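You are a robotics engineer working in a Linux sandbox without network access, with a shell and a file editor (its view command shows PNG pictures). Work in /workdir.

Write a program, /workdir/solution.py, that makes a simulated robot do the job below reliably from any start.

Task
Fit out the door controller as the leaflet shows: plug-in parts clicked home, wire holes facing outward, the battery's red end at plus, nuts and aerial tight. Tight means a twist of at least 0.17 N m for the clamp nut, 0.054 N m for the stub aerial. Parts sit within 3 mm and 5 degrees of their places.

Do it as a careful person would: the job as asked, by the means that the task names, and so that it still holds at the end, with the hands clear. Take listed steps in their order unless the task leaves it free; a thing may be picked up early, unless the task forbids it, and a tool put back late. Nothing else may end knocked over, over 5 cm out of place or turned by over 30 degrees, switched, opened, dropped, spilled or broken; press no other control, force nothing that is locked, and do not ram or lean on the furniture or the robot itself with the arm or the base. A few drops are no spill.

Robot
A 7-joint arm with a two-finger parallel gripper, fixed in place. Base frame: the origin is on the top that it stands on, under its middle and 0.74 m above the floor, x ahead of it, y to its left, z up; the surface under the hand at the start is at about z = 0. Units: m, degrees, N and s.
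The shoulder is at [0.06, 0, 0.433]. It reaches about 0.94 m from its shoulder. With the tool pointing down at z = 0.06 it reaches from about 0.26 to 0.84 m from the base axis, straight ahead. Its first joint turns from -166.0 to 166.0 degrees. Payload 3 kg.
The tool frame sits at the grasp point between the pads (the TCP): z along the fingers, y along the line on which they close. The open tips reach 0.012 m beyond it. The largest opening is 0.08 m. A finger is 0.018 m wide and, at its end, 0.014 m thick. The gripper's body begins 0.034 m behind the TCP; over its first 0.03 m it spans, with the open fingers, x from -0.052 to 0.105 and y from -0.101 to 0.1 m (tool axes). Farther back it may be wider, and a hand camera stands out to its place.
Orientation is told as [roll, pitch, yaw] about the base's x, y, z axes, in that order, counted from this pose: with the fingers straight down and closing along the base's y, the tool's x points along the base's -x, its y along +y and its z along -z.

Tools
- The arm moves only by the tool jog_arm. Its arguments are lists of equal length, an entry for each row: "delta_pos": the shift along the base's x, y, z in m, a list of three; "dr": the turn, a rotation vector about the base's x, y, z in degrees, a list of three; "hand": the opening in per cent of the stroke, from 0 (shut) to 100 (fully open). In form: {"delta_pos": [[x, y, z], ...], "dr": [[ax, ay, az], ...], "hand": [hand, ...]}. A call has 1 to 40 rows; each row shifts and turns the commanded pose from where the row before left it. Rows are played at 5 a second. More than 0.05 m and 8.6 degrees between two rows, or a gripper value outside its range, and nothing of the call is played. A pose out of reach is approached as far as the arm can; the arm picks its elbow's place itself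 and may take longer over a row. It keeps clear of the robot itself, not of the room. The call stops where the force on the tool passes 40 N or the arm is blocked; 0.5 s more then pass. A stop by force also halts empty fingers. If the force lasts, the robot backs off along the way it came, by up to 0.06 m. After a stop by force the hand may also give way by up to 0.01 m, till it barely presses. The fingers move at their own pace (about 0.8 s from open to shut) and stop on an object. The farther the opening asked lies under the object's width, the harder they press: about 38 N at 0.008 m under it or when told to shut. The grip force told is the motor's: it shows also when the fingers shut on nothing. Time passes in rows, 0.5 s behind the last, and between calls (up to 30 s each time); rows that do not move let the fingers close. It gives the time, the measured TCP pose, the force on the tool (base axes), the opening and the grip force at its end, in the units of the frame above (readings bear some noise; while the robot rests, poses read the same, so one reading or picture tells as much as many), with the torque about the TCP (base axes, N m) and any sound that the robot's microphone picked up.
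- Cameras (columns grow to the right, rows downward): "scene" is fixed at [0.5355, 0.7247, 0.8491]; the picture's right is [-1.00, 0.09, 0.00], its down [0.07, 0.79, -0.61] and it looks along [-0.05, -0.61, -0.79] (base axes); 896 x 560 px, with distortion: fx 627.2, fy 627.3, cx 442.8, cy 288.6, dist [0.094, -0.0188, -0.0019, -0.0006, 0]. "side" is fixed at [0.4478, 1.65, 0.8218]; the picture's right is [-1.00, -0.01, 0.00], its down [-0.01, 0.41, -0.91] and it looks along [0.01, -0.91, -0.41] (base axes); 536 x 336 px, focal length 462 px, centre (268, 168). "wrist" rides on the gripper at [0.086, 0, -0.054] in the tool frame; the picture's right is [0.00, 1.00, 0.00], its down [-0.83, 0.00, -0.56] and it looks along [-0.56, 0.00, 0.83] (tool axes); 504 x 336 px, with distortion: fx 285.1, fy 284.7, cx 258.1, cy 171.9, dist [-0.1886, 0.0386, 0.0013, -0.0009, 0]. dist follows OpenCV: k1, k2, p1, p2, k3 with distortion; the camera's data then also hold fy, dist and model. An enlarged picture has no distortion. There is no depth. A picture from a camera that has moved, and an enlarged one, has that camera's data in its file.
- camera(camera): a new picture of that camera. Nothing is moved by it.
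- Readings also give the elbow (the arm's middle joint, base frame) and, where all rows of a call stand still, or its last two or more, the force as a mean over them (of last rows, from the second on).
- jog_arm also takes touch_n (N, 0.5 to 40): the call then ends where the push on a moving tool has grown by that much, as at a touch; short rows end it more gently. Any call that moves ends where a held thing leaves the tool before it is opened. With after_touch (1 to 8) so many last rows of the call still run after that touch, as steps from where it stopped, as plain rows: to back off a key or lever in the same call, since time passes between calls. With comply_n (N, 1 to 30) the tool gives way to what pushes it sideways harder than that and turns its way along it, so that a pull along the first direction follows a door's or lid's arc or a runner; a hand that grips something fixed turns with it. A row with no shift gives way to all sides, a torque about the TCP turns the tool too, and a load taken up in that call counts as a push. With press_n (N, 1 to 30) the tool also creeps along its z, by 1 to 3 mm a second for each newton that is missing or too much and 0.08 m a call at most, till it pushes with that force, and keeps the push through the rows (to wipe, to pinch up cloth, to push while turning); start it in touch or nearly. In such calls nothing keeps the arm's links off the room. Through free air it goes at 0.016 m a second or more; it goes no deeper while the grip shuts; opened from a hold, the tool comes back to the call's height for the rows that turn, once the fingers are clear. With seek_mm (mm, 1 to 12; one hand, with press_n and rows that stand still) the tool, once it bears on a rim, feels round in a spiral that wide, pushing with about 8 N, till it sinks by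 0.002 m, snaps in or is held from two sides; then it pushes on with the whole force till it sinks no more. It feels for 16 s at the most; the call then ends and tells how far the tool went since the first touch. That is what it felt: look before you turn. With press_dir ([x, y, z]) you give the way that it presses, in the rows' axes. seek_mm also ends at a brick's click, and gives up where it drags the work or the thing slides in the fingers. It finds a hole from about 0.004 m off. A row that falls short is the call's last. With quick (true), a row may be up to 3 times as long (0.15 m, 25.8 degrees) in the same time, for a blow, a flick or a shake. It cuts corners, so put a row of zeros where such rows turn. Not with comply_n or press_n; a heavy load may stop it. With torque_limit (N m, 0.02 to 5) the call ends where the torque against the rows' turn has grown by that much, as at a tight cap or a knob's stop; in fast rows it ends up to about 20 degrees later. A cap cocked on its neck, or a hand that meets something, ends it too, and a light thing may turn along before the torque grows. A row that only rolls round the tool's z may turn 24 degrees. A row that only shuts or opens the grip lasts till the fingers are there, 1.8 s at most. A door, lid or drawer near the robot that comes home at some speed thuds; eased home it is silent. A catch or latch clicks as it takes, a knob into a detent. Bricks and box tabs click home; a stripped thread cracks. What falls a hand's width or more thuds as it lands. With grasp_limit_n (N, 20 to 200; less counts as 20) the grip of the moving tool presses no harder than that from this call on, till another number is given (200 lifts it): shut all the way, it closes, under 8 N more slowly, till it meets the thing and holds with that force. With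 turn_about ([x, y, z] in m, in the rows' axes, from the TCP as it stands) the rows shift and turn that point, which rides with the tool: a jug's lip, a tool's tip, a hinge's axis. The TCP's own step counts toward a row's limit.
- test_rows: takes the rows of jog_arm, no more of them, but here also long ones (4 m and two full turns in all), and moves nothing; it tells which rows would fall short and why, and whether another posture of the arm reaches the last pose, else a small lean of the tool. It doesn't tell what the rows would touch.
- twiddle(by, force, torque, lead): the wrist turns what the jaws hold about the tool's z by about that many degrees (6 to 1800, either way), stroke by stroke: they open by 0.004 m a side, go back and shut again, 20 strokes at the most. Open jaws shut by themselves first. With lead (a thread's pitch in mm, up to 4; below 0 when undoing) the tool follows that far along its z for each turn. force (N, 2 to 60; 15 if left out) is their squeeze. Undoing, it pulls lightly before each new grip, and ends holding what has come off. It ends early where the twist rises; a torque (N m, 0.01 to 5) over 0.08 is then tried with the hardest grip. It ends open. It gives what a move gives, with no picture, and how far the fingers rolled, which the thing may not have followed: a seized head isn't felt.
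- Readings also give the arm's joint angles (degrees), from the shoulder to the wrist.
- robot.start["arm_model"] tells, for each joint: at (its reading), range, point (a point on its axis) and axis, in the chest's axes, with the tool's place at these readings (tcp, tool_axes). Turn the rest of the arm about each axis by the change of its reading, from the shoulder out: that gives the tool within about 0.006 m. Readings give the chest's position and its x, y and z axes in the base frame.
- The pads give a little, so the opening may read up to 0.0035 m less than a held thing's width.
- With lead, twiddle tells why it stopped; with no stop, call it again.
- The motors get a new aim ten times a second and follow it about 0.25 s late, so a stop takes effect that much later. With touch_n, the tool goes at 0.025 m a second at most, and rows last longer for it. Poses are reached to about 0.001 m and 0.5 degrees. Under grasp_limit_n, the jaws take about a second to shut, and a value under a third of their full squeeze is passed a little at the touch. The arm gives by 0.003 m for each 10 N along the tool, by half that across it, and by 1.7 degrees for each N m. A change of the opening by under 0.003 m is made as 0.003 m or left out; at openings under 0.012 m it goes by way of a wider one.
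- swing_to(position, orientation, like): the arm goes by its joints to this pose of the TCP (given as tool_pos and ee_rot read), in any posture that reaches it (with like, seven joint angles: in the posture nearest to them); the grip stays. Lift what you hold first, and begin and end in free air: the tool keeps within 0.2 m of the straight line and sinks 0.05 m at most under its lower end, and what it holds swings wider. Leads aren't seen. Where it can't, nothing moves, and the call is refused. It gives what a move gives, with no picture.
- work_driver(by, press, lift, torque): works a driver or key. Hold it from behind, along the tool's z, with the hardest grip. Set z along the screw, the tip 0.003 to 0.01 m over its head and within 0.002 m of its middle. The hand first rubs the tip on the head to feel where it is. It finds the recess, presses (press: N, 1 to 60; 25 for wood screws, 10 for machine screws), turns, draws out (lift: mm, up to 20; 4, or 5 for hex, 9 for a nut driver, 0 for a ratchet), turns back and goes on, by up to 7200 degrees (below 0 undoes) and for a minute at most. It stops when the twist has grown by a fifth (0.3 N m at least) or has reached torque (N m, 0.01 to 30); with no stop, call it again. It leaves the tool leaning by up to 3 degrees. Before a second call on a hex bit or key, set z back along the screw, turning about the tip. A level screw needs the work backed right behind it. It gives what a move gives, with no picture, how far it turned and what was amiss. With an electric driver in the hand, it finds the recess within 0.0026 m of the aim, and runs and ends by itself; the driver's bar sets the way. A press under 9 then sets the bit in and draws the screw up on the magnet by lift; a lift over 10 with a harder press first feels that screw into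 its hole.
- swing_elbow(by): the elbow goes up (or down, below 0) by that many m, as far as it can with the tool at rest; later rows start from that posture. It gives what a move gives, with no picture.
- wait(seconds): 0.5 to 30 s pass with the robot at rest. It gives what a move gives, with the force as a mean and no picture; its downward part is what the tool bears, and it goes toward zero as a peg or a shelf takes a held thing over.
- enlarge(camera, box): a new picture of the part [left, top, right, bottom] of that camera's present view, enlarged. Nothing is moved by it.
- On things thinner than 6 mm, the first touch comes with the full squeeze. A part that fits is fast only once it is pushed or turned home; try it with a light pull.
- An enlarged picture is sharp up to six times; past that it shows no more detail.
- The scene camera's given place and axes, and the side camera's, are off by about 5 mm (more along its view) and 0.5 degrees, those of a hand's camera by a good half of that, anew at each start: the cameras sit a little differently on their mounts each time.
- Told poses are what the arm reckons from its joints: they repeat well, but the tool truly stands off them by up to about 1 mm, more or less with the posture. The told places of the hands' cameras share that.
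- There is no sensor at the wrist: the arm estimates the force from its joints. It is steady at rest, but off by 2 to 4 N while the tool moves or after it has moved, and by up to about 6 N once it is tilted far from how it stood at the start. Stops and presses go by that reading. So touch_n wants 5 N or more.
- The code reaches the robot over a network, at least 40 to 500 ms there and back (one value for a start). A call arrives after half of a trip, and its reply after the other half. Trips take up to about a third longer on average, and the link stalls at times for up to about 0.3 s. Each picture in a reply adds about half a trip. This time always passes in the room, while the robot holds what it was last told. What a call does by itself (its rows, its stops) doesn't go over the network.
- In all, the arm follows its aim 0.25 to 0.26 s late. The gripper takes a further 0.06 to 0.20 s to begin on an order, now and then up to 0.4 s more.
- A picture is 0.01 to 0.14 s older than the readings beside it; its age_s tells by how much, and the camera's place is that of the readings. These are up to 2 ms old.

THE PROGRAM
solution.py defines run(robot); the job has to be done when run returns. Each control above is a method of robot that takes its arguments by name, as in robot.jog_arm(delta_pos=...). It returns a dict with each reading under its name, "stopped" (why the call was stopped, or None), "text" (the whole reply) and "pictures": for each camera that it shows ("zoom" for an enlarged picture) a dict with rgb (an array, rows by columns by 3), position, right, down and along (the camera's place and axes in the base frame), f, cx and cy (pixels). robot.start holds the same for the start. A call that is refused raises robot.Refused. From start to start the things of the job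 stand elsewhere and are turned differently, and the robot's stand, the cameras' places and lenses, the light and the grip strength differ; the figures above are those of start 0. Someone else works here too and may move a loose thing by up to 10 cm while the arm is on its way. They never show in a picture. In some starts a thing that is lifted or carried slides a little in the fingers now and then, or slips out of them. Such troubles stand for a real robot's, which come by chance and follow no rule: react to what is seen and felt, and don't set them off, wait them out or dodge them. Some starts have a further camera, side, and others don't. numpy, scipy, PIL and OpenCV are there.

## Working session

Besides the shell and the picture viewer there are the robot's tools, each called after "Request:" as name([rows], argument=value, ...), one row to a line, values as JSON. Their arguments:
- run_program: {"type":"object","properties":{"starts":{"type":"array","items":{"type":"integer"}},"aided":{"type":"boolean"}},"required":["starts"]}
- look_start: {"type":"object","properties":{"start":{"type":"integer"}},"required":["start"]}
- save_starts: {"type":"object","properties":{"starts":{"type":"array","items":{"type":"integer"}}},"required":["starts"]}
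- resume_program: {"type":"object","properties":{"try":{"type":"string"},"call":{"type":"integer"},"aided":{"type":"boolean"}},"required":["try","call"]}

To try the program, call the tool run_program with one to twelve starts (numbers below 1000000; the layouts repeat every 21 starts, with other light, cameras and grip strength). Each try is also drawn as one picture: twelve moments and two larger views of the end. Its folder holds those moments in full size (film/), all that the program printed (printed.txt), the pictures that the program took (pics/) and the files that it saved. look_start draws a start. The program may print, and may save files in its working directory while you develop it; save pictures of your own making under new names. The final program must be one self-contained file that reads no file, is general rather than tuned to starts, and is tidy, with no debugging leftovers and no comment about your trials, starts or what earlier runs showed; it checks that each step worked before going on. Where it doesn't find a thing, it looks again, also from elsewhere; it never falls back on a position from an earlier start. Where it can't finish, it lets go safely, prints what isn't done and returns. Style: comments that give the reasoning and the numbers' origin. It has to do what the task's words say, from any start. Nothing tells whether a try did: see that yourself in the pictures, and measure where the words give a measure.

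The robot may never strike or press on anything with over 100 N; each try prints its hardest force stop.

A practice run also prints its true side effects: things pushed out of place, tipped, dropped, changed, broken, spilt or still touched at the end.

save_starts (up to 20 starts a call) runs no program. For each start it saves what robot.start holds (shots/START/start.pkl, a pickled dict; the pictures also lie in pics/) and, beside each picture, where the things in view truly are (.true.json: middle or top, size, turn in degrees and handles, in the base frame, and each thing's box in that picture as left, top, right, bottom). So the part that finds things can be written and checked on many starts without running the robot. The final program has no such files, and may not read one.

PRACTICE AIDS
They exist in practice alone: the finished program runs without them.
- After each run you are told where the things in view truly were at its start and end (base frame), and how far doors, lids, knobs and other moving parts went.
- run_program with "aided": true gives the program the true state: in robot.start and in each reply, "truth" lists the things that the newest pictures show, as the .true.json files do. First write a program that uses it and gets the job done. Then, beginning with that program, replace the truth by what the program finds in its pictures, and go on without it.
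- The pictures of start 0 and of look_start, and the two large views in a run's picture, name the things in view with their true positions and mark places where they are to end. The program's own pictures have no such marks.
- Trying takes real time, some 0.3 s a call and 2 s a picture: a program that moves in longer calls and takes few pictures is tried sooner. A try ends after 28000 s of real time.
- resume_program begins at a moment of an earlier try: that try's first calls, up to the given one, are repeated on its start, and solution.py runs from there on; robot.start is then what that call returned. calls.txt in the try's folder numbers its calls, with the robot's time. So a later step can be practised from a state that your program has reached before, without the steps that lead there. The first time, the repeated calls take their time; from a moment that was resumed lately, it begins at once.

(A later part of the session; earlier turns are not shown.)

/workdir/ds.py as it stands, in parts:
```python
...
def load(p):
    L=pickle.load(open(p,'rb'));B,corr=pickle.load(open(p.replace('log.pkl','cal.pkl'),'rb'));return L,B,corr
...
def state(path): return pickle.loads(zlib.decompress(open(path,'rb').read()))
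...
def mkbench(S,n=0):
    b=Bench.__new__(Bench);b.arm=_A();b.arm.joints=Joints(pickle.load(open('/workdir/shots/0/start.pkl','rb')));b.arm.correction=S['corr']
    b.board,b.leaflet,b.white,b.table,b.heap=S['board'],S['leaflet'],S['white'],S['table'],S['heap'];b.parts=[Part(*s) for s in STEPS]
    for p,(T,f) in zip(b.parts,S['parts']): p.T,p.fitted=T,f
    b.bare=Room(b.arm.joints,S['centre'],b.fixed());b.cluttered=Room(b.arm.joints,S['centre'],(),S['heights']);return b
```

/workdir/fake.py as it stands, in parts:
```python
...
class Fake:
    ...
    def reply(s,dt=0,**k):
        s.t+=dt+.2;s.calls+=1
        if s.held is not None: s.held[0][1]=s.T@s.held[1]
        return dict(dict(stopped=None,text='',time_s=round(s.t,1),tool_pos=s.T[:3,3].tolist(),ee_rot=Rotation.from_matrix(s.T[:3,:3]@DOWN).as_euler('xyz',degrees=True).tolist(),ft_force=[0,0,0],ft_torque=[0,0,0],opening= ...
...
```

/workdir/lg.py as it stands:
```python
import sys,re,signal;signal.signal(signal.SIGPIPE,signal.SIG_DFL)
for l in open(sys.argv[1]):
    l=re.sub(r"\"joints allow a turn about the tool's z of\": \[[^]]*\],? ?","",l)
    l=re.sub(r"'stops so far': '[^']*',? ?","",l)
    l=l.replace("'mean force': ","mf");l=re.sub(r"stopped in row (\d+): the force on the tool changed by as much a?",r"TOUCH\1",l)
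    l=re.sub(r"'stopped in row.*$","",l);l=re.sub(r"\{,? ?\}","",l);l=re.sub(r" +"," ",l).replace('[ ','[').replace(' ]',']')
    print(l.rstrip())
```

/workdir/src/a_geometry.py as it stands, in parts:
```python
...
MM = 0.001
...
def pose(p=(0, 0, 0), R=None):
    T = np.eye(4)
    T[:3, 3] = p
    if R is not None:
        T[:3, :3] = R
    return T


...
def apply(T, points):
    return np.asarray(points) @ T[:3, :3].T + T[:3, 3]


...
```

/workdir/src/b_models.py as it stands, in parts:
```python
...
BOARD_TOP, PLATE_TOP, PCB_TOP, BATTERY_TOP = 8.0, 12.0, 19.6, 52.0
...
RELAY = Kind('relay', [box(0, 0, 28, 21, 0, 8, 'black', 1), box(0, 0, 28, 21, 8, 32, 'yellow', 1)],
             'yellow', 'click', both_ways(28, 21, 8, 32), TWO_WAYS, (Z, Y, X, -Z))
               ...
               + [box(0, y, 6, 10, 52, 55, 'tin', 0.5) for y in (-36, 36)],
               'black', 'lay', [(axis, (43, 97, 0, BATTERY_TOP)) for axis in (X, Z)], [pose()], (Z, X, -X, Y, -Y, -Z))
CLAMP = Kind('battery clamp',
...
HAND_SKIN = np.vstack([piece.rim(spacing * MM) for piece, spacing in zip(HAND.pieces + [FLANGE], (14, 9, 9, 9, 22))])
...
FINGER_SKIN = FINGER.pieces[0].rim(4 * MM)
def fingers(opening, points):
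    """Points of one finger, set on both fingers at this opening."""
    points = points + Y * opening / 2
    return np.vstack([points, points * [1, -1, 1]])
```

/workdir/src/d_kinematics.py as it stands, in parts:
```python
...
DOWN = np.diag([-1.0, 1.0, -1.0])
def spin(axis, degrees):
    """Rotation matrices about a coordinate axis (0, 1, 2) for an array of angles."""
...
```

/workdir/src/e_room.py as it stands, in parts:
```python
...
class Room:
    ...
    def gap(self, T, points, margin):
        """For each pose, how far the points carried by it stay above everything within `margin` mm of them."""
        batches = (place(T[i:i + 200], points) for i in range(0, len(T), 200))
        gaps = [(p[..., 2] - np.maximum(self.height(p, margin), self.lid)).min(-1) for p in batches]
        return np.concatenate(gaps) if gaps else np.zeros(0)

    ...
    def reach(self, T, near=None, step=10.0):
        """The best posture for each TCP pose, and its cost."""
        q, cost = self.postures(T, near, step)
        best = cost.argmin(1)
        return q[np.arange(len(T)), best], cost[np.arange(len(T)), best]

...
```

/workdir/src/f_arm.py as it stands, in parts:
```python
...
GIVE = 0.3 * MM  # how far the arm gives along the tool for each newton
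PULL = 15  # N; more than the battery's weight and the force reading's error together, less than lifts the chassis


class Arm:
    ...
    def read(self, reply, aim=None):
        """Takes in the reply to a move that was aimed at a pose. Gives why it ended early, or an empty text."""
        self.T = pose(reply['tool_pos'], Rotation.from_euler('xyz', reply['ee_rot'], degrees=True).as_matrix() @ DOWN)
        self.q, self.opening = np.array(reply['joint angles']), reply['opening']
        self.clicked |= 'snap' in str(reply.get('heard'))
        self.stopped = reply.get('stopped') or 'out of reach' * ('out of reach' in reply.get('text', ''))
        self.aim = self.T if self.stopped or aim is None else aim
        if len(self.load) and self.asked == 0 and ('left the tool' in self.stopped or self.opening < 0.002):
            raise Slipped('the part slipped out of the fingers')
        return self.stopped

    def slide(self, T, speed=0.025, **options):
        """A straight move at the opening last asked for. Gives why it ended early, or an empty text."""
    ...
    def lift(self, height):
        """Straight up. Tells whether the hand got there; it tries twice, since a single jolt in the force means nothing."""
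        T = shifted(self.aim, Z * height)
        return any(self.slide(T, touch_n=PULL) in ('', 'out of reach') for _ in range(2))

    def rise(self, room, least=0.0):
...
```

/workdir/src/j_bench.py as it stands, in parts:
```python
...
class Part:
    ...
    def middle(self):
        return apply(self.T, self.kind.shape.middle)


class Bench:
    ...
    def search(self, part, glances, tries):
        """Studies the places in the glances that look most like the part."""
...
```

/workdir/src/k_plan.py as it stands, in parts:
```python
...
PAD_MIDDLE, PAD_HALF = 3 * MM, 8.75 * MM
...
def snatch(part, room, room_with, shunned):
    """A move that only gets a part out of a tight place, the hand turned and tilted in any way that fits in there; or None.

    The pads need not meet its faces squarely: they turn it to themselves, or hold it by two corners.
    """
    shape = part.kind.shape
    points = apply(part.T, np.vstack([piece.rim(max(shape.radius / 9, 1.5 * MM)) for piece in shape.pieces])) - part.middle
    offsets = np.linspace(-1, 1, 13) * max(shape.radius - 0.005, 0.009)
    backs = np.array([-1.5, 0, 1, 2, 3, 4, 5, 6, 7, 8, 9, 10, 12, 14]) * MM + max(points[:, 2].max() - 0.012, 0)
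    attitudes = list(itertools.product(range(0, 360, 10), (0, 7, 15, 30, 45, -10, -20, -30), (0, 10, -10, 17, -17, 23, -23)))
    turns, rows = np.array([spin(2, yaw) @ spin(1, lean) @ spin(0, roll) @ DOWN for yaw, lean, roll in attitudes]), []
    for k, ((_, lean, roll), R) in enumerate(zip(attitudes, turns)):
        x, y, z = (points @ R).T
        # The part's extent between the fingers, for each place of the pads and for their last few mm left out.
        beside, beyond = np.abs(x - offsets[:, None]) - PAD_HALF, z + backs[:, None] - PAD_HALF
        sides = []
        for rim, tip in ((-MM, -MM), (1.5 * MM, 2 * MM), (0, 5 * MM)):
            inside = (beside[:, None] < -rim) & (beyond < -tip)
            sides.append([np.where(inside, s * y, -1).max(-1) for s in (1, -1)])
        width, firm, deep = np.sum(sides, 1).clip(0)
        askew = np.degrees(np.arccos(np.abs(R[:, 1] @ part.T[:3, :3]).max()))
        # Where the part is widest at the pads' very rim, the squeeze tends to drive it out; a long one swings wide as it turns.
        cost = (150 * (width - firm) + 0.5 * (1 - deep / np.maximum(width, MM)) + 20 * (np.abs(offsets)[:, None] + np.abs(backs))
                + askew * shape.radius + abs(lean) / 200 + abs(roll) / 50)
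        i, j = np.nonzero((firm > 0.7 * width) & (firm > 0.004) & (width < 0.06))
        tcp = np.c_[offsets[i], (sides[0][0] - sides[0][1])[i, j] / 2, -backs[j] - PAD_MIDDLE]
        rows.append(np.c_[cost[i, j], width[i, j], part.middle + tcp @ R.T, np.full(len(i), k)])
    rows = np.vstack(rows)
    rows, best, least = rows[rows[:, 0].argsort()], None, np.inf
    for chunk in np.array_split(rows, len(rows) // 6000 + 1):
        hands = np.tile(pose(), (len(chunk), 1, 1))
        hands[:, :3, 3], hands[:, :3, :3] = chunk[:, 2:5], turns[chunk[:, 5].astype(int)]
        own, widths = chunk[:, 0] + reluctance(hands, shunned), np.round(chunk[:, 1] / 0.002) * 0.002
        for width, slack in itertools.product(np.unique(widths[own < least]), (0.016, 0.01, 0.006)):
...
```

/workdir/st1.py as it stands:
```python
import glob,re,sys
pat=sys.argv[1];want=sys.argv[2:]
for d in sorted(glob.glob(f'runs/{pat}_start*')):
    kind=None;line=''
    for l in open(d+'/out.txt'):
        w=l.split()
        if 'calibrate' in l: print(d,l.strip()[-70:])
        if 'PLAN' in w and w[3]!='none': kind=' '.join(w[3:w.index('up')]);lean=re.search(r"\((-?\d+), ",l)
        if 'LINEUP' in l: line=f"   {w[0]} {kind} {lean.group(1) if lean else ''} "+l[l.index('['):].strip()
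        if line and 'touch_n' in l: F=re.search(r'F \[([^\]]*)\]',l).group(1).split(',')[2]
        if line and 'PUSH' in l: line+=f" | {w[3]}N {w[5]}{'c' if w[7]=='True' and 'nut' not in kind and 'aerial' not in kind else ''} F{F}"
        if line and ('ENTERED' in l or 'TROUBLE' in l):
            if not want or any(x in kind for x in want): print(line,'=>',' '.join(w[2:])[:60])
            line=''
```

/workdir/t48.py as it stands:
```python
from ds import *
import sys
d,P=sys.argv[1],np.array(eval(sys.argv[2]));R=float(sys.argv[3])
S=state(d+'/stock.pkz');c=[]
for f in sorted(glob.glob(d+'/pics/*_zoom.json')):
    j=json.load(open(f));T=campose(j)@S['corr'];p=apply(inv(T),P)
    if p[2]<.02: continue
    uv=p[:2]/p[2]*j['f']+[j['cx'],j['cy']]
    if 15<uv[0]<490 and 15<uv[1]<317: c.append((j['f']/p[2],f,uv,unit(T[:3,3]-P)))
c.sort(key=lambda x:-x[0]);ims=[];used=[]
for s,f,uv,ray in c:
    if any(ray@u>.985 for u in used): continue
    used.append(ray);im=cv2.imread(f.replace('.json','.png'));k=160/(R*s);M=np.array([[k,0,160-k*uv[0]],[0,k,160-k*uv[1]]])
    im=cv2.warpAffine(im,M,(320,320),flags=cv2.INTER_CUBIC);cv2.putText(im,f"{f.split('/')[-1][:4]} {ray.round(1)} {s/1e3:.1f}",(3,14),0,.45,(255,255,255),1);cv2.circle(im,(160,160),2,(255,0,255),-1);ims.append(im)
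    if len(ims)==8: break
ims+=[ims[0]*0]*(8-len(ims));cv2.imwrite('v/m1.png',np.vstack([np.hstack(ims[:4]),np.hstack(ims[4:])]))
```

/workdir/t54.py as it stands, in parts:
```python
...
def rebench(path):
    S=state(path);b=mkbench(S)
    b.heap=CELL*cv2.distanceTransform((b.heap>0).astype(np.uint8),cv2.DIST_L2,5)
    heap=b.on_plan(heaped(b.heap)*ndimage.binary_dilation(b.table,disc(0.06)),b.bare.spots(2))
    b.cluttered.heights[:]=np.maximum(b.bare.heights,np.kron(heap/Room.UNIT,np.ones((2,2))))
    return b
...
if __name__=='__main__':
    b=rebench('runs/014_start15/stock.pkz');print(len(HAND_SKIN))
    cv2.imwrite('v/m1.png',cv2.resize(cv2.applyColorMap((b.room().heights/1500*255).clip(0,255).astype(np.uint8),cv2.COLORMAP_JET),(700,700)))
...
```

```bash
cd /workdir; python3 st1.py 018 | cut -c1-200 | tail -20; python3 - <<'E'
import re,glob,numpy as np
np.set_printoptions(precision=1,suppress=True,linewidth=200)
for d in sorted(glob.glob('runs/01[68]_start*')):
    prev=None;row=[]
    for l in open(d+'/texts.txt'):
        m=re.search(r'tool_pos: (\[.*?\]).*joint angles: (\[.*?\])',l)
        if not m: continue
        p,q=np.array(eval(m[1])),np.array(eval(m[2]))
        if ' twiddle ' in l[:14]: row.append((np.linalg.norm((p-prev[0])[:2])*1e3,q[5],abs(q[4]-prev[1][4])))
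        prev=p,q
    r=np.array(row)
    if len(r): print(d[5:],len(r),'max wander',np.sort(r[:,0])[-4:],'q6',r[r[:,0].argmax(),1],'dq5',r[r[:,0].argmax(),2],'q6 range',r[:,1].min(),r[:,1].max(),'max dq5',r[:,2].max())
E
```

```text
   949 clamp nut 0 [-0.3 -0.4 -0.2] | 6N 6.1 F 0.9 => ENTERED at [0. 0. 0.] off [0.2 0.3 6.1]
   986 clamp nut 0 [ 1.   0.8 -1.3] | 6N 11.5 F -0.3 | 6N 7.5 F -1.5 | 6N 11.5 F 4.4 | 6N 10.9 F 0.5 | 6N 11.5 F 1.8 | 6N 7.2 F 3.8 => ENTERED at [-2.1 -2.1 0. ] off [-1.7 -1.7 7.2]
   1416 stub aerial 0 [ 0.7  0.1 -0.2] | 6N -0.4 F 2.8 => ENTERED at [0. 0. 0.] off [-0.6 -0.1 -0.4]
   1453 stub aerial 0 [-0.1  0.6 -1.1] | 6N 0.5 F 0.9 => ENTERED at [0. 0. 0.] off [0.5 0.2 0.5]
runs/018_start49 42 -166.01    0.15] -135.02 [ 1.7  -0.66 -5.74  0.19 -0.02 -0.21] 14.3
   240 red fuse -40 [-0.2 -0.3  0.1] | 14N 1.3c F -5.6 | 24N -0.2c F 2.0 => ENTERED at [0. 0. 0.] off [ 0.7 -0.2 -0.1]
   296 purple fuse -40 [-0.2 -0.2  0.1] | 14N -0.3c F 1.1 => ENTERED at [0. 0. 0.] off [ 0.6 -0.1 -0.3]
   386 grey plug 15 [ 0.3 -0.2  0. ] | 14N 0.9 F 2.4 | 24N -0.4c F -2.2 => ENTERED at [0. 0. 0.] off [ 0.1 0.1 -0.4]
   442 blue plug 0 [ 0.  -0.5  0.2] | 14N -0.3c F -3.1 => ENTERED at [0. 0. 0.] off [ 0.6 0.2 -0.3]
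   469 green plug -35 [ 0.3 -0.4  0.2] | 14N 0.8 F 3.8 | 24N -0.5c F 2.0 => ENTERED at [0. 0. 0.] off [ 0.2 -0.1 -0.5]
   525 orange plug 0 [ 0.8 -0.2  0.1] | 14N 1.3 F 6.3 | 24N 0.2c F 2.7 => ENTERED at [0. 0. 0.] off [0.1 0.4 0.2]
   554 relay -45 [-0.1 -0.5  0.1] | 14N 4.1 F -0.6 | 24N -0.3c F 1.3 => ENTERED at [0. 0. 0.] off [ 0.7 0.2 -0.2]
   606 relay -45 [ 0.1 -0.4  0. ] | 14N 3.0 F 1.1 | 24N -0.5c F 2.8 => ENTERED at [0. 0. 0.] off [ 2.2 -2. -0.5]
   631 radio module 0 [-0.2 -0.1 -0.1] | 14N 4.0 F 2.1 | 24N 0.4c F 5.8 => ENTERED at [0. 0. 0.] off [ 0.1 -0.3 0.4]
   654 speech card 0 [ 0.1 -0.3 -0.6] | 14N -0.4c F 2.4 => ENTERED at [0. 0. 0.] off [ 0.4 0.6 -0.4]
   678 battery 0 [ 0.2 -0.4 -0. ] | 10N 0.4c F -2.1 => ENTERED at [0. 0. 0.] off [-0.2 -0.2 0.5]
   705 battery clamp 0 [ 0.1 -0.7 -1.2] | 10N 0.9c F 2.9 => ENTERED at [0. 0. 0.] off [0.1 0.5 0.9]
   735 clamp nut 0 [-0.1 -0.3 -0.3] | 6N 5.7 F 2.3 => ENTERED at [0. 0. 0.] off [ 0.6 -0. 5.7]
   768 clamp nut 0 [-0.1 -0.3 -1. ] | 6N 6.7 F -0.7 => ENTERED at [0. 0. 0.] off [ 0.6 -0.4 6.7]
   839 stub aerial 0 [-0.4 -0.4 -0.1] | 6N 1.5 F 4.2 => ENTERED at [0. 0. 0.] off [0.3 0.5 1.5]
016_start21 2 max wander [0.4 1.1] q6 6.2 dq5 17.6 q6 range 3.7 6.2 max dq5 76.9
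016_start24 11 max wander [1.2 1.3 1.5 1.7] q6 1.1 dq5 3.5 q6 range -11.9 1.1 max dq5 78.4
016_start25 12 max wander [0.9 1.  1.1 1.2] q6 2.7 dq5 25.7 q6 range -32.5 3.5 max dq5 130.0
016_start27 12 max wander [0.8 1.  1.1 1.8] q6 20.2 dq5 4.799999999999997 q6 range 4.6 20.5 max dq5 25.599999999999994
016_start28 8 max wander [0.9 2.  2.5 3.4] q6 11.3 dq5 5.099999999999994 q6 range -4.7 11.3 max dq5 29.0
016_start30 12 max wander [1.1 1.2 1.2 1.2] q6 13.8 dq5 0.29999999999999716 q6 range -3.2 13.8 max dq5 35.80000000000001
016_start31 11 max wander [1.  1.  1.1 1.7] q6 5.3 dq5 1.2000000000000028 q6 range -5.2 14.1 max dq5 21.89999999999999
016_start35 13 max wander [1.1 1.2 1.4 1.5] q6 -0.2 dq5 0.5 q6 range -4.9 6.9 max dq5 87.0
016_start41 10 max wander [0.6 0.6 0.7 1.1] q6 5.9 dq5 18.799999999999997 q6 range -25.3 11.9 max dq5 95.9
018_start22 13 max wander [0.9 0.9 1.  2.1] q6 16.5 dq5 0.29999999999999716 q6 range 6.2 17.7 max dq5 30.500000000000004
018_start23 12 max wander [0.8 0.9 1.2 1.4] q6 -14.6 dq5 31.799999999999983 q6 range -25.9 8.1 max dq5 88.8
018_start26 12 max wander [0.7 0.8 1.  1.8] q6 -1.3 dq5 7.599999999999998 q6 range -12.7 6.4 max dq5 86.39999999999999
018_start32 12 max wander [0.9 1.1 1.2 1.5] q6 5.9 dq5 32.900000000000006 q6 range -6.7 13.1 max dq5 50.8
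018_start33 12 max wander [1.2 1.4 1.6 1.7] q6 -3.5 dq5 0.4000000000000057 q6 range -33.4 8.6 max dq5 71.6
018_start34 12 max wander [1.  1.  1.5 2.8] q6 7.1 dq5 0.29999999999999716 q6 range -15.9 14.2 max dq5 67.3
018_start36 13 max wander [0.9 1.2 1.3 1.5] q6 -26.4 dq5 32.599999999999994 q6 range -26.4 14.9 max dq5 71.4
018_start40 12 max wander [0.7 0.8 0.9 0.9] q6 -21.5 dq5 13.299999999999997 q6 range -23.2 5.0 max dq5 84.2
018_start42 14 max wander [ 9.4 10.2 10.2 10.9] q6 -2.5 dq5 6.900000000000006 q6 range -11.9 5.3 max dq5 113.5
018_start49 10 max wander [0.6 1.6 1.6 1.7] q6 0.4 dq5 5.800000000000011 q6 range -14.9 11.8 max dq5 61.099999999999994
```

```bash
cd /workdir; python3 - <<'E'
import re,glob,numpy as np
np.set_printoptions(precision=1,suppress=True,linewidth=200)
rows=[]
for d in sorted(glob.glob('runs/01[68]_start*')):
    prev=None
    for l in open(d+'/texts.txt'):
        m=re.search(r'ft_force: (\[.*?\]).*opening: ([\d.]+)',l)
        if not m: continue
        F=np.array(eval(m[1]))
        if "{'touch_n': 15}" in l[:40]: rows.append((round(prev[2]-F[2],1),F[2],'STOP' if 'stopped' in l else '',float(m[2]),d[5:],l.split()[0]))
        prev=F
rows.sort(reverse=True);print(len(rows));[print(r) for r in rows[:12]];print([r for r in rows if r[2]]);print(sorted(r[1] for r in rows)[:12])
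E
```

```text
1392
(np.float64(20.1), np.float64(-5.5), '', 0.0431, '018_start34', '815')
(np.float64(13.7), np.float64(-11.5), 'STOP', 0.0225, '018_start42', '1032')
(np.float64(11.9), np.float64(-5.0), '', 0.043, '018_start32', '678')
(np.float64(9.6), np.float64(-6.9), '', 0.043, '016_start21', '617')
(np.float64(9.5), np.float64(-4.6), '', 0.043, '016_start25', '749')
(np.float64(9.3), np.float64(-6.5), '', 0.043, '018_start23', '615')
(np.float64(9.2), np.float64(-4.9), '', 0.043, '016_start24', '738')
(np.float64(8.6), np.float64(-6.2), '', 0.0429, '016_start30', '1039')
(np.float64(8.2), np.float64(-5.6), '', 0.043, '018_start49', '669')
(np.float64(7.9), np.float64(-8.4), '', 0.043, '018_start40', '653')
(np.float64(7.6), np.float64(-5.3), '', 0.0429, '018_start33', '787')
(np.float64(7.5), np.float64(-6.5), '', 0.043, '016_start35', '654')
[(np.float64(13.7), np.float64(-11.5), 'STOP', 0.0225, '018_start42', '1032'), (np.float64(2.2), np.float64(-1.4), 'STOP', 0.0045, '018_start33', '682'), (np.float64(0.1), np.float64(-0.3), 'STOP', 0.0279, '018_start26', '742'), (np.float64(-0.1), np.float64(5.8), 'STOP', 0.0046, '018_start32', '626'), (np.float64(-0.2), np.float64(-0.1), 'STOP', 0.0, '016_start30', '1125'), (np.float64(-2.4), np.float64(1.0), 'STOP', 0.0045, '018_start33', '683'), (np.float64(-3.5), np.float64(5.7), 'STOP', 0.0046, '018_start32', '625'), (np.float64(-4.9), np.float64(5.4), 'STOP', 0.0366, '016_start30', '363'), (np.float64(-6.4), np.float64(3.8), 'STOP', 0.0046, '016_start41', '622')]
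[np.float64(-16.2), np.float64(-15.2), np.float64(-11.5), np.float64(-8.5), np.float64(-8.4), np.float64(-7.8), np.float64(-6.9), np.float64(-6.5), np.float64(-6.5), np.float64(-6.4), np.float64(-6.3), np.float64(-6.2)]
```

```bash
cd /workdir; cat > sub.py <<'E'
def sub(f,a,b):
    f='/workdir/src/'+f if not f.startswith('/') else f
    s=open(f).read();assert s.count(a)==1,(f,s.count(a),a);open(f,'w').write(s.replace(a,b))
E
python3 - <<'E'
from sub import sub
# battery: pads' edges off the seam
sub('b_models.py',"""               'black', 'lay', [(axis, (43, 97, 0, BATTERY_TOP)) for axis in (X, Z)], [pose()], (Z, X, -X, Y, -Y, -Z))""",
"""               # Counted from 6 mm up, the steps between grasps keep the pads' edges out of the groove under the lid.
               'black', 'lay', [(X, (43, 97, 6, BATTERY_TOP)), (Z, (43, 97, 0, BATTERY_TOP))], [pose()], (Z, X, -X, Y, -Y, -Z))""")
# lift
sub('f_arm.py',"""PULL = 15  # N; more than the battery's weight and the force reading's error together, less than lifts the chassis
""","""# The battery's 5 N and the force reading's error make up to 9 N at rest and 14 N on the move; the chassis lifts at 16 N.
BURDEN, PULL = 10.5, 15
""")
sub('f_arm.py',"""        self.q, self.opening = np.array(reply['joint angles']), reply['opening']
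""","""        self.q, self.opening, self.burden = np.array(reply['joint angles']), reply['opening'], -reply['ft_force'][2]
""")
sub('f_arm.py',"""        return any(self.slide(T, touch_n=PULL) in ('', 'out of reach') for _ in range(2))
""","""        for _ in range(2):
            if self.slide(T, touch_n=PULL) in ('', 'out of reach') or self.burden > BURDEN:
                return self.burden <= BURDEN
        return False
""")
# snatch: pads must meet faces within the friction angle
sub('k_plan.py',"""    points = apply(part.T, np.vstack([piece.rim(max(shape.radius / 9, 1.5 * MM)) for piece in shape.pieces])) - part.middle
""","""    rims = [(piece, piece.rim(max(shape.radius / 9, 1.5 * MM))) for piece in shape.pieces]
    # A point on an edge is listed once for each of the faces that meet there.
    faces = [(rim, piece.planes, np.nonzero(np.abs(rim @ piece.planes[:, :3].T + piece.planes[:, 3]) < 0.01 * MM)) for piece, rim in rims]
    points = apply(part.T, np.vstack([rim[i] for rim, _, (i, _) in faces])) - part.middle
    normals = np.vstack([planes[k, :3] for _, planes, (_, k) in faces]) @ part.T[:3, :3].T
""")
sub('k_plan.py',"""        x, y, z = (points @ R).T
        # The part's extent between the fingers, for each place of the pads and for their last few mm left out.
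        beside, beyond = np.abs(x - offsets[:, None]) - PAD_HALF, z + backs[:, None] - PAD_HALF
        sides = []
        for rim, tip in ((-MM, -MM), (1.5 * MM, 2 * MM), (0, 5 * MM)):
            inside = (beside[:, None] < -rim) & (beyond < -tip)
            sides.append([np.where(inside, s * y, -1).max(-1) for s in (1, -1)])
        width, firm, deep = np.sum(sides, 1).clip(0)
""","""        # The part's extent between the fingers, for each place of the pads: of all of it, and with the pads' last few mm left out.
        # A face that slopes by over 40 degrees would be squeezed out from between them, and so gives no firm hold.
        sides = np.zeros((3, 2, len(offsets), len(backs)))
        for (n, (rim, tip, square)), (m, s) in itertools.product(enumerate(((-1, -1, 0), (1.5, 1.5, 0.76), (0, 5, 0))), enumerate((1, -1))):
            x, y, z = (points[s * normals @ R[:, 1] >= square] @ R).T
            inside = (np.abs(x - offsets[:, None, None]) < PAD_HALF - rim * MM) & (z + backs[:, None] < PAD_HALF - tip * MM)
            sides[n, m] = np.where(inside, s * y, -1).max(-1, initial=-1)
        width, firm, deep = sides.sum(1).clip(0)
""")
sub('k_plan.py',"(sides[0][0] - sides[0][1])[i, j] / 2","(sides[0, 0] - sides[0, 1])[i, j] / 2")
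E
OMP_NUM_THREADS=1 python3 t54.py
```

```text
902
None 3.2777066230773926
None 10.978431701660156
```

```bash
cd /workdir; cat > t58.py <<'E'
from t54 import *
import sys
b=mkbench(state('runs/018_start36/stock.pkz')) if len(sys.argv)>1 else rebench('runs/014_start15/stock.pkz')
part=[p for p in b.parts if p.kind is RELAY and p.middle[1]<-.5][0];print(part.middle,b.leaflet[:3,3])
room,rw=b.room([part]),b.room();shape=part.kind.shape
rims = [(piece, piece.rim(max(shape.radius / 9, 1.5 * MM))) for piece in shape.pieces]
faces = [(rim, piece.planes, np.nonzero(np.abs(rim @ piece.planes[:, :3].T + piece.planes[:, 3]) < 0.01 * MM)) for piece, rim in rims]
points = apply(part.T, np.vstack([rim[i] for rim, _, (i, _) in faces])) - part.middle
normals = np.vstack([planes[k, :3] for _, planes, (_, k) in faces]) @ part.T[:3, :3].T
offsets=np.array([.0125,.0156,.0187]);backs=np.arange(6,15)*MM;out=[]
for yaw,lean,roll in itertools.product(range(165,215,5),(-15,-10,-5,0,5),(14,17,20,23,26)):
        R = spin(2, yaw) @ spin(1, lean) @ spin(0, roll) @ DOWN
        sides = np.zeros((3, 2, len(offsets), len(backs)))
        for (n, (rim, tip, square)), (m, s) in itertools.product(enumerate(((-1, -1, 0), (1.5, 1.5, 0.76), (0, 5, 0))), enumerate((1, -1))):
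            x, y, z = (points[s * normals @ R[:, 1] >= square] @ R).T
            inside = (np.abs(x - offsets[:, None, None]) < PAD_HALF - rim * MM) & (z + backs[:, None] < PAD_HALF - tip * MM)
            sides[n, m] = np.where(inside, s * y, -1).max(-1, initial=-1)
        width, firm, deep = sides.sum(1).clip(0)
        for i,j in zip(*np.nonzero((firm>.7*width)&(firm>.004))):
            H=pose(part.middle+R@[offsets[i],(sides[0,0]-sides[0,1])[i,j]/2,-backs[j]-PAD_MIDDLE],R)[None];op=width[i,j]+.006
            f=rw.gap(H,fingers(op,FINGER_SKIN),1)[0];m=sum(rw.gap(H,HAND_SKIN,k)[0]>.0025 for k in range(1,8))
            if f>-.002 and m>0: out.append((yaw,lean,roll,round(offsets[i]*1e3),round(backs[j]*1e3),round(width[i,j]*1e3,1),round(firm[i,j]*1e3,1),round(f*1e3,1),m,round(room.reach(H,step=3)[1][0],2)))
for o in out:
    if np.isfinite(o[-1]): print(*o)
print(len(out))
E
OMP_NUM_THREADS=1 python3 t58.py | tail -40;OMP_NUM_THREADS=1 python3 t58.py 1| tail -40
```

```text
175 5 17 19 12 29.5 28.0 4.1 1 1.13
175 5 20 19 8 31.4 30.2 -1.8 2 0.69
175 5 20 19 9 31.1 30.2 -0.7 2 0.63
175 5 20 19 10 30.3 29.4 0.5 2 0.58
175 5 20 19 11 30.3 28.8 1.4 2 0.53
175 5 23 19 10 31.3 29.7 -1.3 3 0.22
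175 5 23 19 11 30.3 28.7 -0.1 3 0.2
180 0 20 12 9 32.1 30.4 -1.4 2 1.47
180 0 20 12 10 31.3 30.4 -0.2 2 1.35
180 0 20 12 11 31.3 29.7 0.7 2 1.19
180 0 20 12 12 30.5 29.1 1.9 2 1.11
180 0 20 16 10 31.2 30.4 -0.2 5 3.15
180 0 20 16 11 31.2 29.7 0.7 5 2.07
180 0 20 16 12 30.4 29.1 1.9 5 1.8
180 0 23 12 10 31.4 30.4 -1.7 2 0.54
180 0 23 12 11 31.4 29.9 -0.8 2 0.5
180 0 23 16 10 31.2 30.4 -1.7 5 0.79
180 0 23 16 11 31.2 29.9 -0.8 5 0.7
180 0 23 19 10 31.0 30.2 -1.6 7 1.16
180 0 23 19 11 31.0 28.8 -0.7 7 1.04
180 5 17 19 6 31.4 30.7 -1.8 1 2.04
180 5 17 19 7 31.4 30.1 -0.9 1 1.83
185 -5 23 12 12 32.7 30.8 -1.7 4 1.79
185 0 20 16 9 32.7 30.6 -1.3 3 1.91
185 0 20 16 10 31.9 30.6 -0.1 3 1.8
185 0 20 16 11 31.9 29.7 0.9 3 1.66
185 0 20 16 12 31.1 29.5 2.1 3 1.59
185 0 20 19 12 30.6 29.2 2.3 6 2.65
185 0 23 16 10 32.0 30.5 -1.5 2 0.75
185 0 23 16 11 32.0 29.4 -0.6 2 0.71
185 0 23 19 10 30.8 30.5 -1.1 5 0.96
185 0 23 19 11 30.6 29.1 -0.1 5 0.9
200 -10 20 12 12 34.4 31.5 -1.7 3 3.42
200 -5 17 16 9 33.5 31.2 -1.3 2 3.34
200 -5 17 16 10 33.5 31.2 -0.4 2 2.65
200 -5 17 16 11 32.8 29.7 0.8 2 2.43
200 -5 20 16 10 33.6 31.3 -1.8 1 1.38
205 -10 17 12 11 36.6 33.3 -1.6 2 2.0
205 -10 17 12 12 35.0 32.6 -0.2 3 2.04
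880
180 0 20 16 11 31.1 29.7 1.8 5 1.72
180 0 20 16 12 30.4 29.1 3.0 5 1.62
180 0 23 12 9 32.2 31.2 -1.9 2 0.53
180 0 23 12 10 32.2 30.4 -1.0 2 0.49
180 0 23 12 11 31.3 29.8 0.3 2 0.47
180 0 23 16 9 32.1 30.4 -1.9 5 0.75
180 0 23 16 10 31.2 30.4 -0.6 5 0.7
180 0 23 16 11 31.2 29.8 0.3 5 0.64
180 0 23 19 9 32.0 30.2 -1.8 7 1.1
180 0 23 19 10 31.0 30.2 -0.5 7 1.03
180 0 23 19 11 31.0 28.8 0.4 7 0.94
185 -5 23 12 11 32.6 30.7 -1.5 3 1.77
185 -5 23 12 12 32.6 30.7 -0.6 3 1.62
185 0 20 16 8 32.7 30.6 -1.2 2 1.92
185 0 20 16 9 32.7 30.6 -0.2 2 1.75
185 0 20 16 10 31.9 30.6 1.0 2 1.66
185 0 20 16 11 31.9 29.4 1.9 2 1.55
185 0 20 16 12 31.1 29.1 3.2 2 1.49
185 0 20 19 11 30.6 29.2 2.4 5 2.69
185 0 23 16 9 32.9 30.6 -1.7 2 0.73
185 0 23 16 10 31.9 30.1 -0.5 2 0.71
185 0 23 16 11 31.9 29.4 0.5 2 0.68
185 0 23 19 9 32.2 30.6 -1.5 5 0.92
185 0 23 19 10 30.9 30.1 -0.0 5 0.89
185 0 23 19 11 30.6 29.1 1.0 5 0.84
190 -5 23 12 11 33.6 31.1 -1.5 1 1.63
190 0 23 19 9 32.9 30.1 -1.4 3 1.26
190 0 23 19 10 32.0 30.1 -0.1 3 1.24
195 -5 23 16 11 33.5 29.4 -1.4 2 3.22
200 -10 20 12 11 35.6 32.4 -1.9 2 3.12
200 -10 20 12 12 35.6 31.5 -1.0 2 2.86
200 -5 17 16 8 34.2 31.9 -1.4 2 2.81
200 -5 17 16 9 33.5 31.3 -0.2 2 2.57
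200 -5 17 16 10 33.5 31.3 0.7 2 2.29
200 -5 17 16 11 32.8 29.7 1.9 2 2.21
200 -5 20 16 9 34.4 31.3 -2.0 1 1.34
200 -5 20 16 10 33.6 31.3 -0.7 1 1.31
205 -10 17 12 10 35.7 33.3 -1.2 2 2.16
205 -10 17 12 11 35.7 33.3 -0.3 2 1.8
1088
```

```bash
cd /workdir; python3 - <<'E'
from sub import sub
sub('k_plan.py',"(0, 7, 15, 30, 45, -10, -20, -30), (0, 10, -10, 17, -17, 23, -23)))","(0, 5, 15, 30, 45, -5, -15, -30), (0, 10, -10, 15, -15, 20, -20)))")
E
sed -i "s/^    b=rebench('runs\/014_start15\/stock.pkz');print/    b=mkbench(state('runs\/018_start36\/stock.pkz')) if len(sys.argv)>1 else rebench('runs\/014_start15\/stock.pkz');print/" t54.py; OMP_NUM_THREADS=1 python3 t54.py & OMP_NUM_THREADS=1 python3 t54.py 1; wait
```

```text
902
None 3.1684350967407227
(np.float64(0.03), np.float64(0.04), array([ 4.278, 14.801, 33.469]), 20, np.float64(0.3420201433256687), False) 12.106689453125
0.11207353772267784 [array([ -59.706,   72.918,   32.551,   55.94 ,  -58.877,   52.09 , -196.   ]), array([ -45.284,   67.639,    5.031,   58.391,  -28.213,   43.268, -205.   ]), array([ 120.294,  -72.918, -147.449,   55.94 ,  -58.877,   52.09 , -196.   ])]
[ 20.   0. 180.] [ 0.643 -0.568  0.025] (array([[ -48.307,   94.35 ,   21.382,   27.503,  -45.667,   49.806, -205.   ]]), array([3.522])) [np.float64(0.0224), np.float64(0.0224), np.float64(0.0224), np.float64(0.0224), np.float64(0.0224), np.float64(0.0224), np.float64(0.0224), np.float64(-0.0614), np.float64(-0.0774), np.float64(-0.0792), np.float64(-0.081)]
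902
None 3.5510501861572266
None 11.655028104782104
```

```bash
cd /workdir; python3 t48.py runs/016_start31 "[0.491,0.275,0.008]" 0.05; python3 lg.py runs/016_start31/out.txt | grep "red fuse" | head -30 | cut -c1-150; python3 - <<'E'
import json,glob
for n in (10,31,52):
  for f in glob.glob(f'shots/{n}/pics/*.true.json'):
    t=json.load(open(f));t=t['things'] if isinstance(t,dict) else t
    for x in t:
        if 'red plug' in x['name'] or 'shirt' in x['name']: print(n,f[-20:],x)
E
```

```text
122 182 interpret d011 red fuse 2 score 42 lead 17 [0.22 0.51] [550.3 266.4 11.4] up [-0.11 0.19 0.97] 1.1
128 192 interpret d012 red fuse 2 score 42 lead 6 [0.22 0.48] [626. 301.7 10.8] up [0.14 -0.11 0.98] 1.3
181 305 interpret d031 red fuse 2 score 46 lead 2 [0.22 0.54] [538. 275.9 12.] up [0.24 -0.07 0.97] 1.3
189 316 interpret d032 red fuse 2 score 29 lead 2 [0.14 0.5] [622.2 300.1 10.5] up [-0. -0. 1.] 0.9
194 324 interpret d033 red fuse 2 score 55 lead 8 [0.3 0.45] [593. 474.4 5.4] up [0.18 0.09 0.98] 1.3
198 331 interpret d034 red fuse 2 score 48 lead 3 [0.2 0.36] [479.2 448.6 10.5] up [-0. -0. 1.] 1.2
204 342 interpret d035 red fuse 2 score 37 lead 20 [0.19 0.6] [569.1 279.1 11.4] up [0.31 -0.22 0.93] 1.2
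209 351 stock missing ['red fuse'] 73 MB 299
255 408 interpret d039 red fuse 2 score -139 lead 2 [0.05 -1.] [594. 535.2 11.3] up [-0.67 -0.34 0.66] 1.2
261 419 interpret d040 red fuse 2 score 38 lead 3 [0.19 0.6] [561.4 278.7 15.4] up [-0.31 0.15 0.94] 1.2
266 426 interpret d041 red fuse 2 score 46 lead 20 [0.23 0.52] [550.7 266.4 10.9] up [-0.09 0.17 0.98] 1.2
271 435 interpret d042 red fuse 2 score 53 lead 15 [0.24 0.54] [634.5 321.9 10.5] up [0. 0. 1.] 1.1
276 445 interpret d043 red fuse 2 score 33 lead 8 [0.14 0.52] [577.9 276.6 10.5] up [-0. 0. 1.] 1.1
281 452 interpret d044 red fuse 2 score 41 lead 5 [0.26 0.46] [479.8 447.8 8.7] up [0.23 -0.25 0.94] 1.2
334 514 interpret d045 red fuse 2 score -50 lead 3 [0.1 -0.35] [538.5 509.5 12.3] up [-0.43 0.02 0.9] 1.1
338 520 interpret d046 red fuse 2 score 14 lead 2 [0.11 0.45] [505.9 473.7 13.9] up [0.69 0.08 0.72] 1.3
342 526 interpret d047 red fuse 2 score -132 lead 41 [0. -1.] [559.9 508.9 8.9] up [-0.08 -0.42 0.9] 1.2
347 533 interpret d048 red fuse 2 score -67 lead 16 [0.04 -0.29] [598.8 500.5 7.6] up [0.4 -0.14 0.9] 1.1
351 539 interpret d049 red fuse 2 score 30 lead 20 [0.2 0.42] [500.5 468.9 8.5] up [0.52 -0.43 0.74] 1.0
357 551 interpret d050 red fuse 2 score 56 lead 6 [0.25 0.55] [635.6 321.5 8.3] up [0.07 0.23 0.97] 1.1
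357 551 find_again red fuse False
357 551 FAILED red fuse cpu 137 real 1121
1277 2470 interpret d302 red fuse 2 score 47 lead 19 [0.24 0.52] [550.4 266.4 11.6] up [-0.09 0.18 0.98] 1.2
1283 2481 interpret d303 red fuse 2 score 40 lead 6 [0.17 0.59] [645.7 320.8 8.] up [0.2 -0.01 0.98] 1.2
1290 2492 interpret d304 red fuse 2 score 36 lead 8 [0.26 0.32] [479.5 435.2 0.4] up [0.5 0.83 0.25] 1.1
1296 2505 interpret d305 red fuse 2 score 32 lead 4 [0.17 0.56] [575.7 275.3 13.5] up [0.18 -0.16 0.97] 1.2
1301 2512 interpret d306 red fuse 2 score 33 lead 3 [0.21 0.44] [577.6 266.9 6.7] up [0.1 0.08 0.99] 1.3
1306 2520 interpret d307 red fuse 2 score 45 lead 9 [0.23 0.52] [505.1 283.1 14.9] up [-0.02 0.15 0.99] 1.1
1351 2572 interpret d308 red fuse 2 score -131 lead 12 [0.03 -0.66] [549.2 494.1 17.7] up [0.3 -0.06 0.95] 1.2
1355 2577 interpret d309 red fuse 2 score -112 lead 43 [0.05 -0.43] [568.1 490.6 7.3] up [0.87 -0.48 -0.09] 0.8
31 /000_wrist.true.json {'name': 'red plug-in fuse', 'centre': [0.491, 0.275, 0.005], 'size': [0.019, 0.006, 0.021], 'yaw': -45.0, 'tilt': 89, 'foot_top_z': [0.002, 0.009]}
31 /000_wrist.true.json {'name': 'orange t-shirt', 'centre': [0.567, 0.383, 0.044], 'corners': [[0.63, 0.458, 0.062], [0.477, 0.454, 0.003], [0.502, 0.235, 0.007], [0.652, 0.282, 0.002]], 'top_z': 0.144, 'own_corners': [[0.473, 0.375, 0.004], [0.577, 0.402, 0.002], [0.486, 0.253, 0.01], [0.498, 0.442, 0.001]], 'lies_open': 0.12, 'neck': [0.677, 0.351, 0.004], 'box': [172, 168, 315, 293]}
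31 s/000_side.true.json {'name': 'red plug-in fuse', 'centre': [0.491, 0.275, 0.005], 'size': [0.019, 0.006, 0.021], 'yaw': -45.0, 'tilt': 89, 'foot_top_z': [0.002, 0.009]}
31 s/000_side.true.json {'name': 'orange t-shirt', 'centre': [0.567, 0.383, 0.044], 'corners': [[0.63, 0.458, 0.062], [0.477, 0.454, 0.003], [0.502, 0.235, 0.007], [0.652, 0.282, 0.002]], 'top_z': 0.144, 'own_corners': [[0.473, 0.375, 0.004], [0.577, 0.402, 0.002], [0.486, 0.253, 0.01], [0.498, 0.442, 0.001]], 'lies_open': 0.12, 'neck': [0.677, 0.351, 0.004], 'box': [349, 107, 402, 163]}
31 /000_scene.true.json {'name': 'red plug-in fuse', 'centre': [0.491, 0.275, 0.005], 'size': [0.019, 0.006, 0.021], 'yaw': -45.0, 'tilt': 89, 'foot_top_z': [0.002, 0.009], 'box': [224, 346, 239, 351]}
31 /000_scene.true.json {'name': 'orange t-shirt', 'centre': [0.567, 0.383, 0.044], 'corners': [[0.63, 0.458, 0.062], [0.477, 0.454, 0.003], [0.502, 0.235, 0.007], [0.652, 0.282, 0.002]], 'top_z': 0.144, 'own_corners': [[0.473, 0.375, 0.004], [0.577, 0.402, 0.002], [0.486, 0.253, 0.01], [0.498, 0.442, 0.001]], 'lies_open': 0.12, 'neck': [0.677, 0.351, 0.004], 'box': [26, 282, 245, 442]}
52 /000_wrist.true.json {'name': 'red plug-in fuse', 'centre': [0.491, 0.275, 0.005], 'size': [0.019, 0.006, 0.021], 'yaw': -45.0, 'tilt': 89, 'foot_top_z': [0.002, 0.009]}
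52 s/000_side.true.json {'name': 'red plug-in fuse', 'centre': [0.491, 0.275, 0.005], 'size': [0.019, 0.006, 0.021], 'yaw': -45.0, 'tilt': 89, 'foot_top_z': [0.002, 0.009]}
52 /000_scene.true.json {'name': 'red plug-in fuse', 'centre': [0.491, 0.275, 0.005], 'size': [0.019, 0.006, 0.021], 'yaw': -45.0, 'tilt': 89, 'foot_top_z': [0.002, 0.009], 'box': [266, 362, 279, 366]}
```

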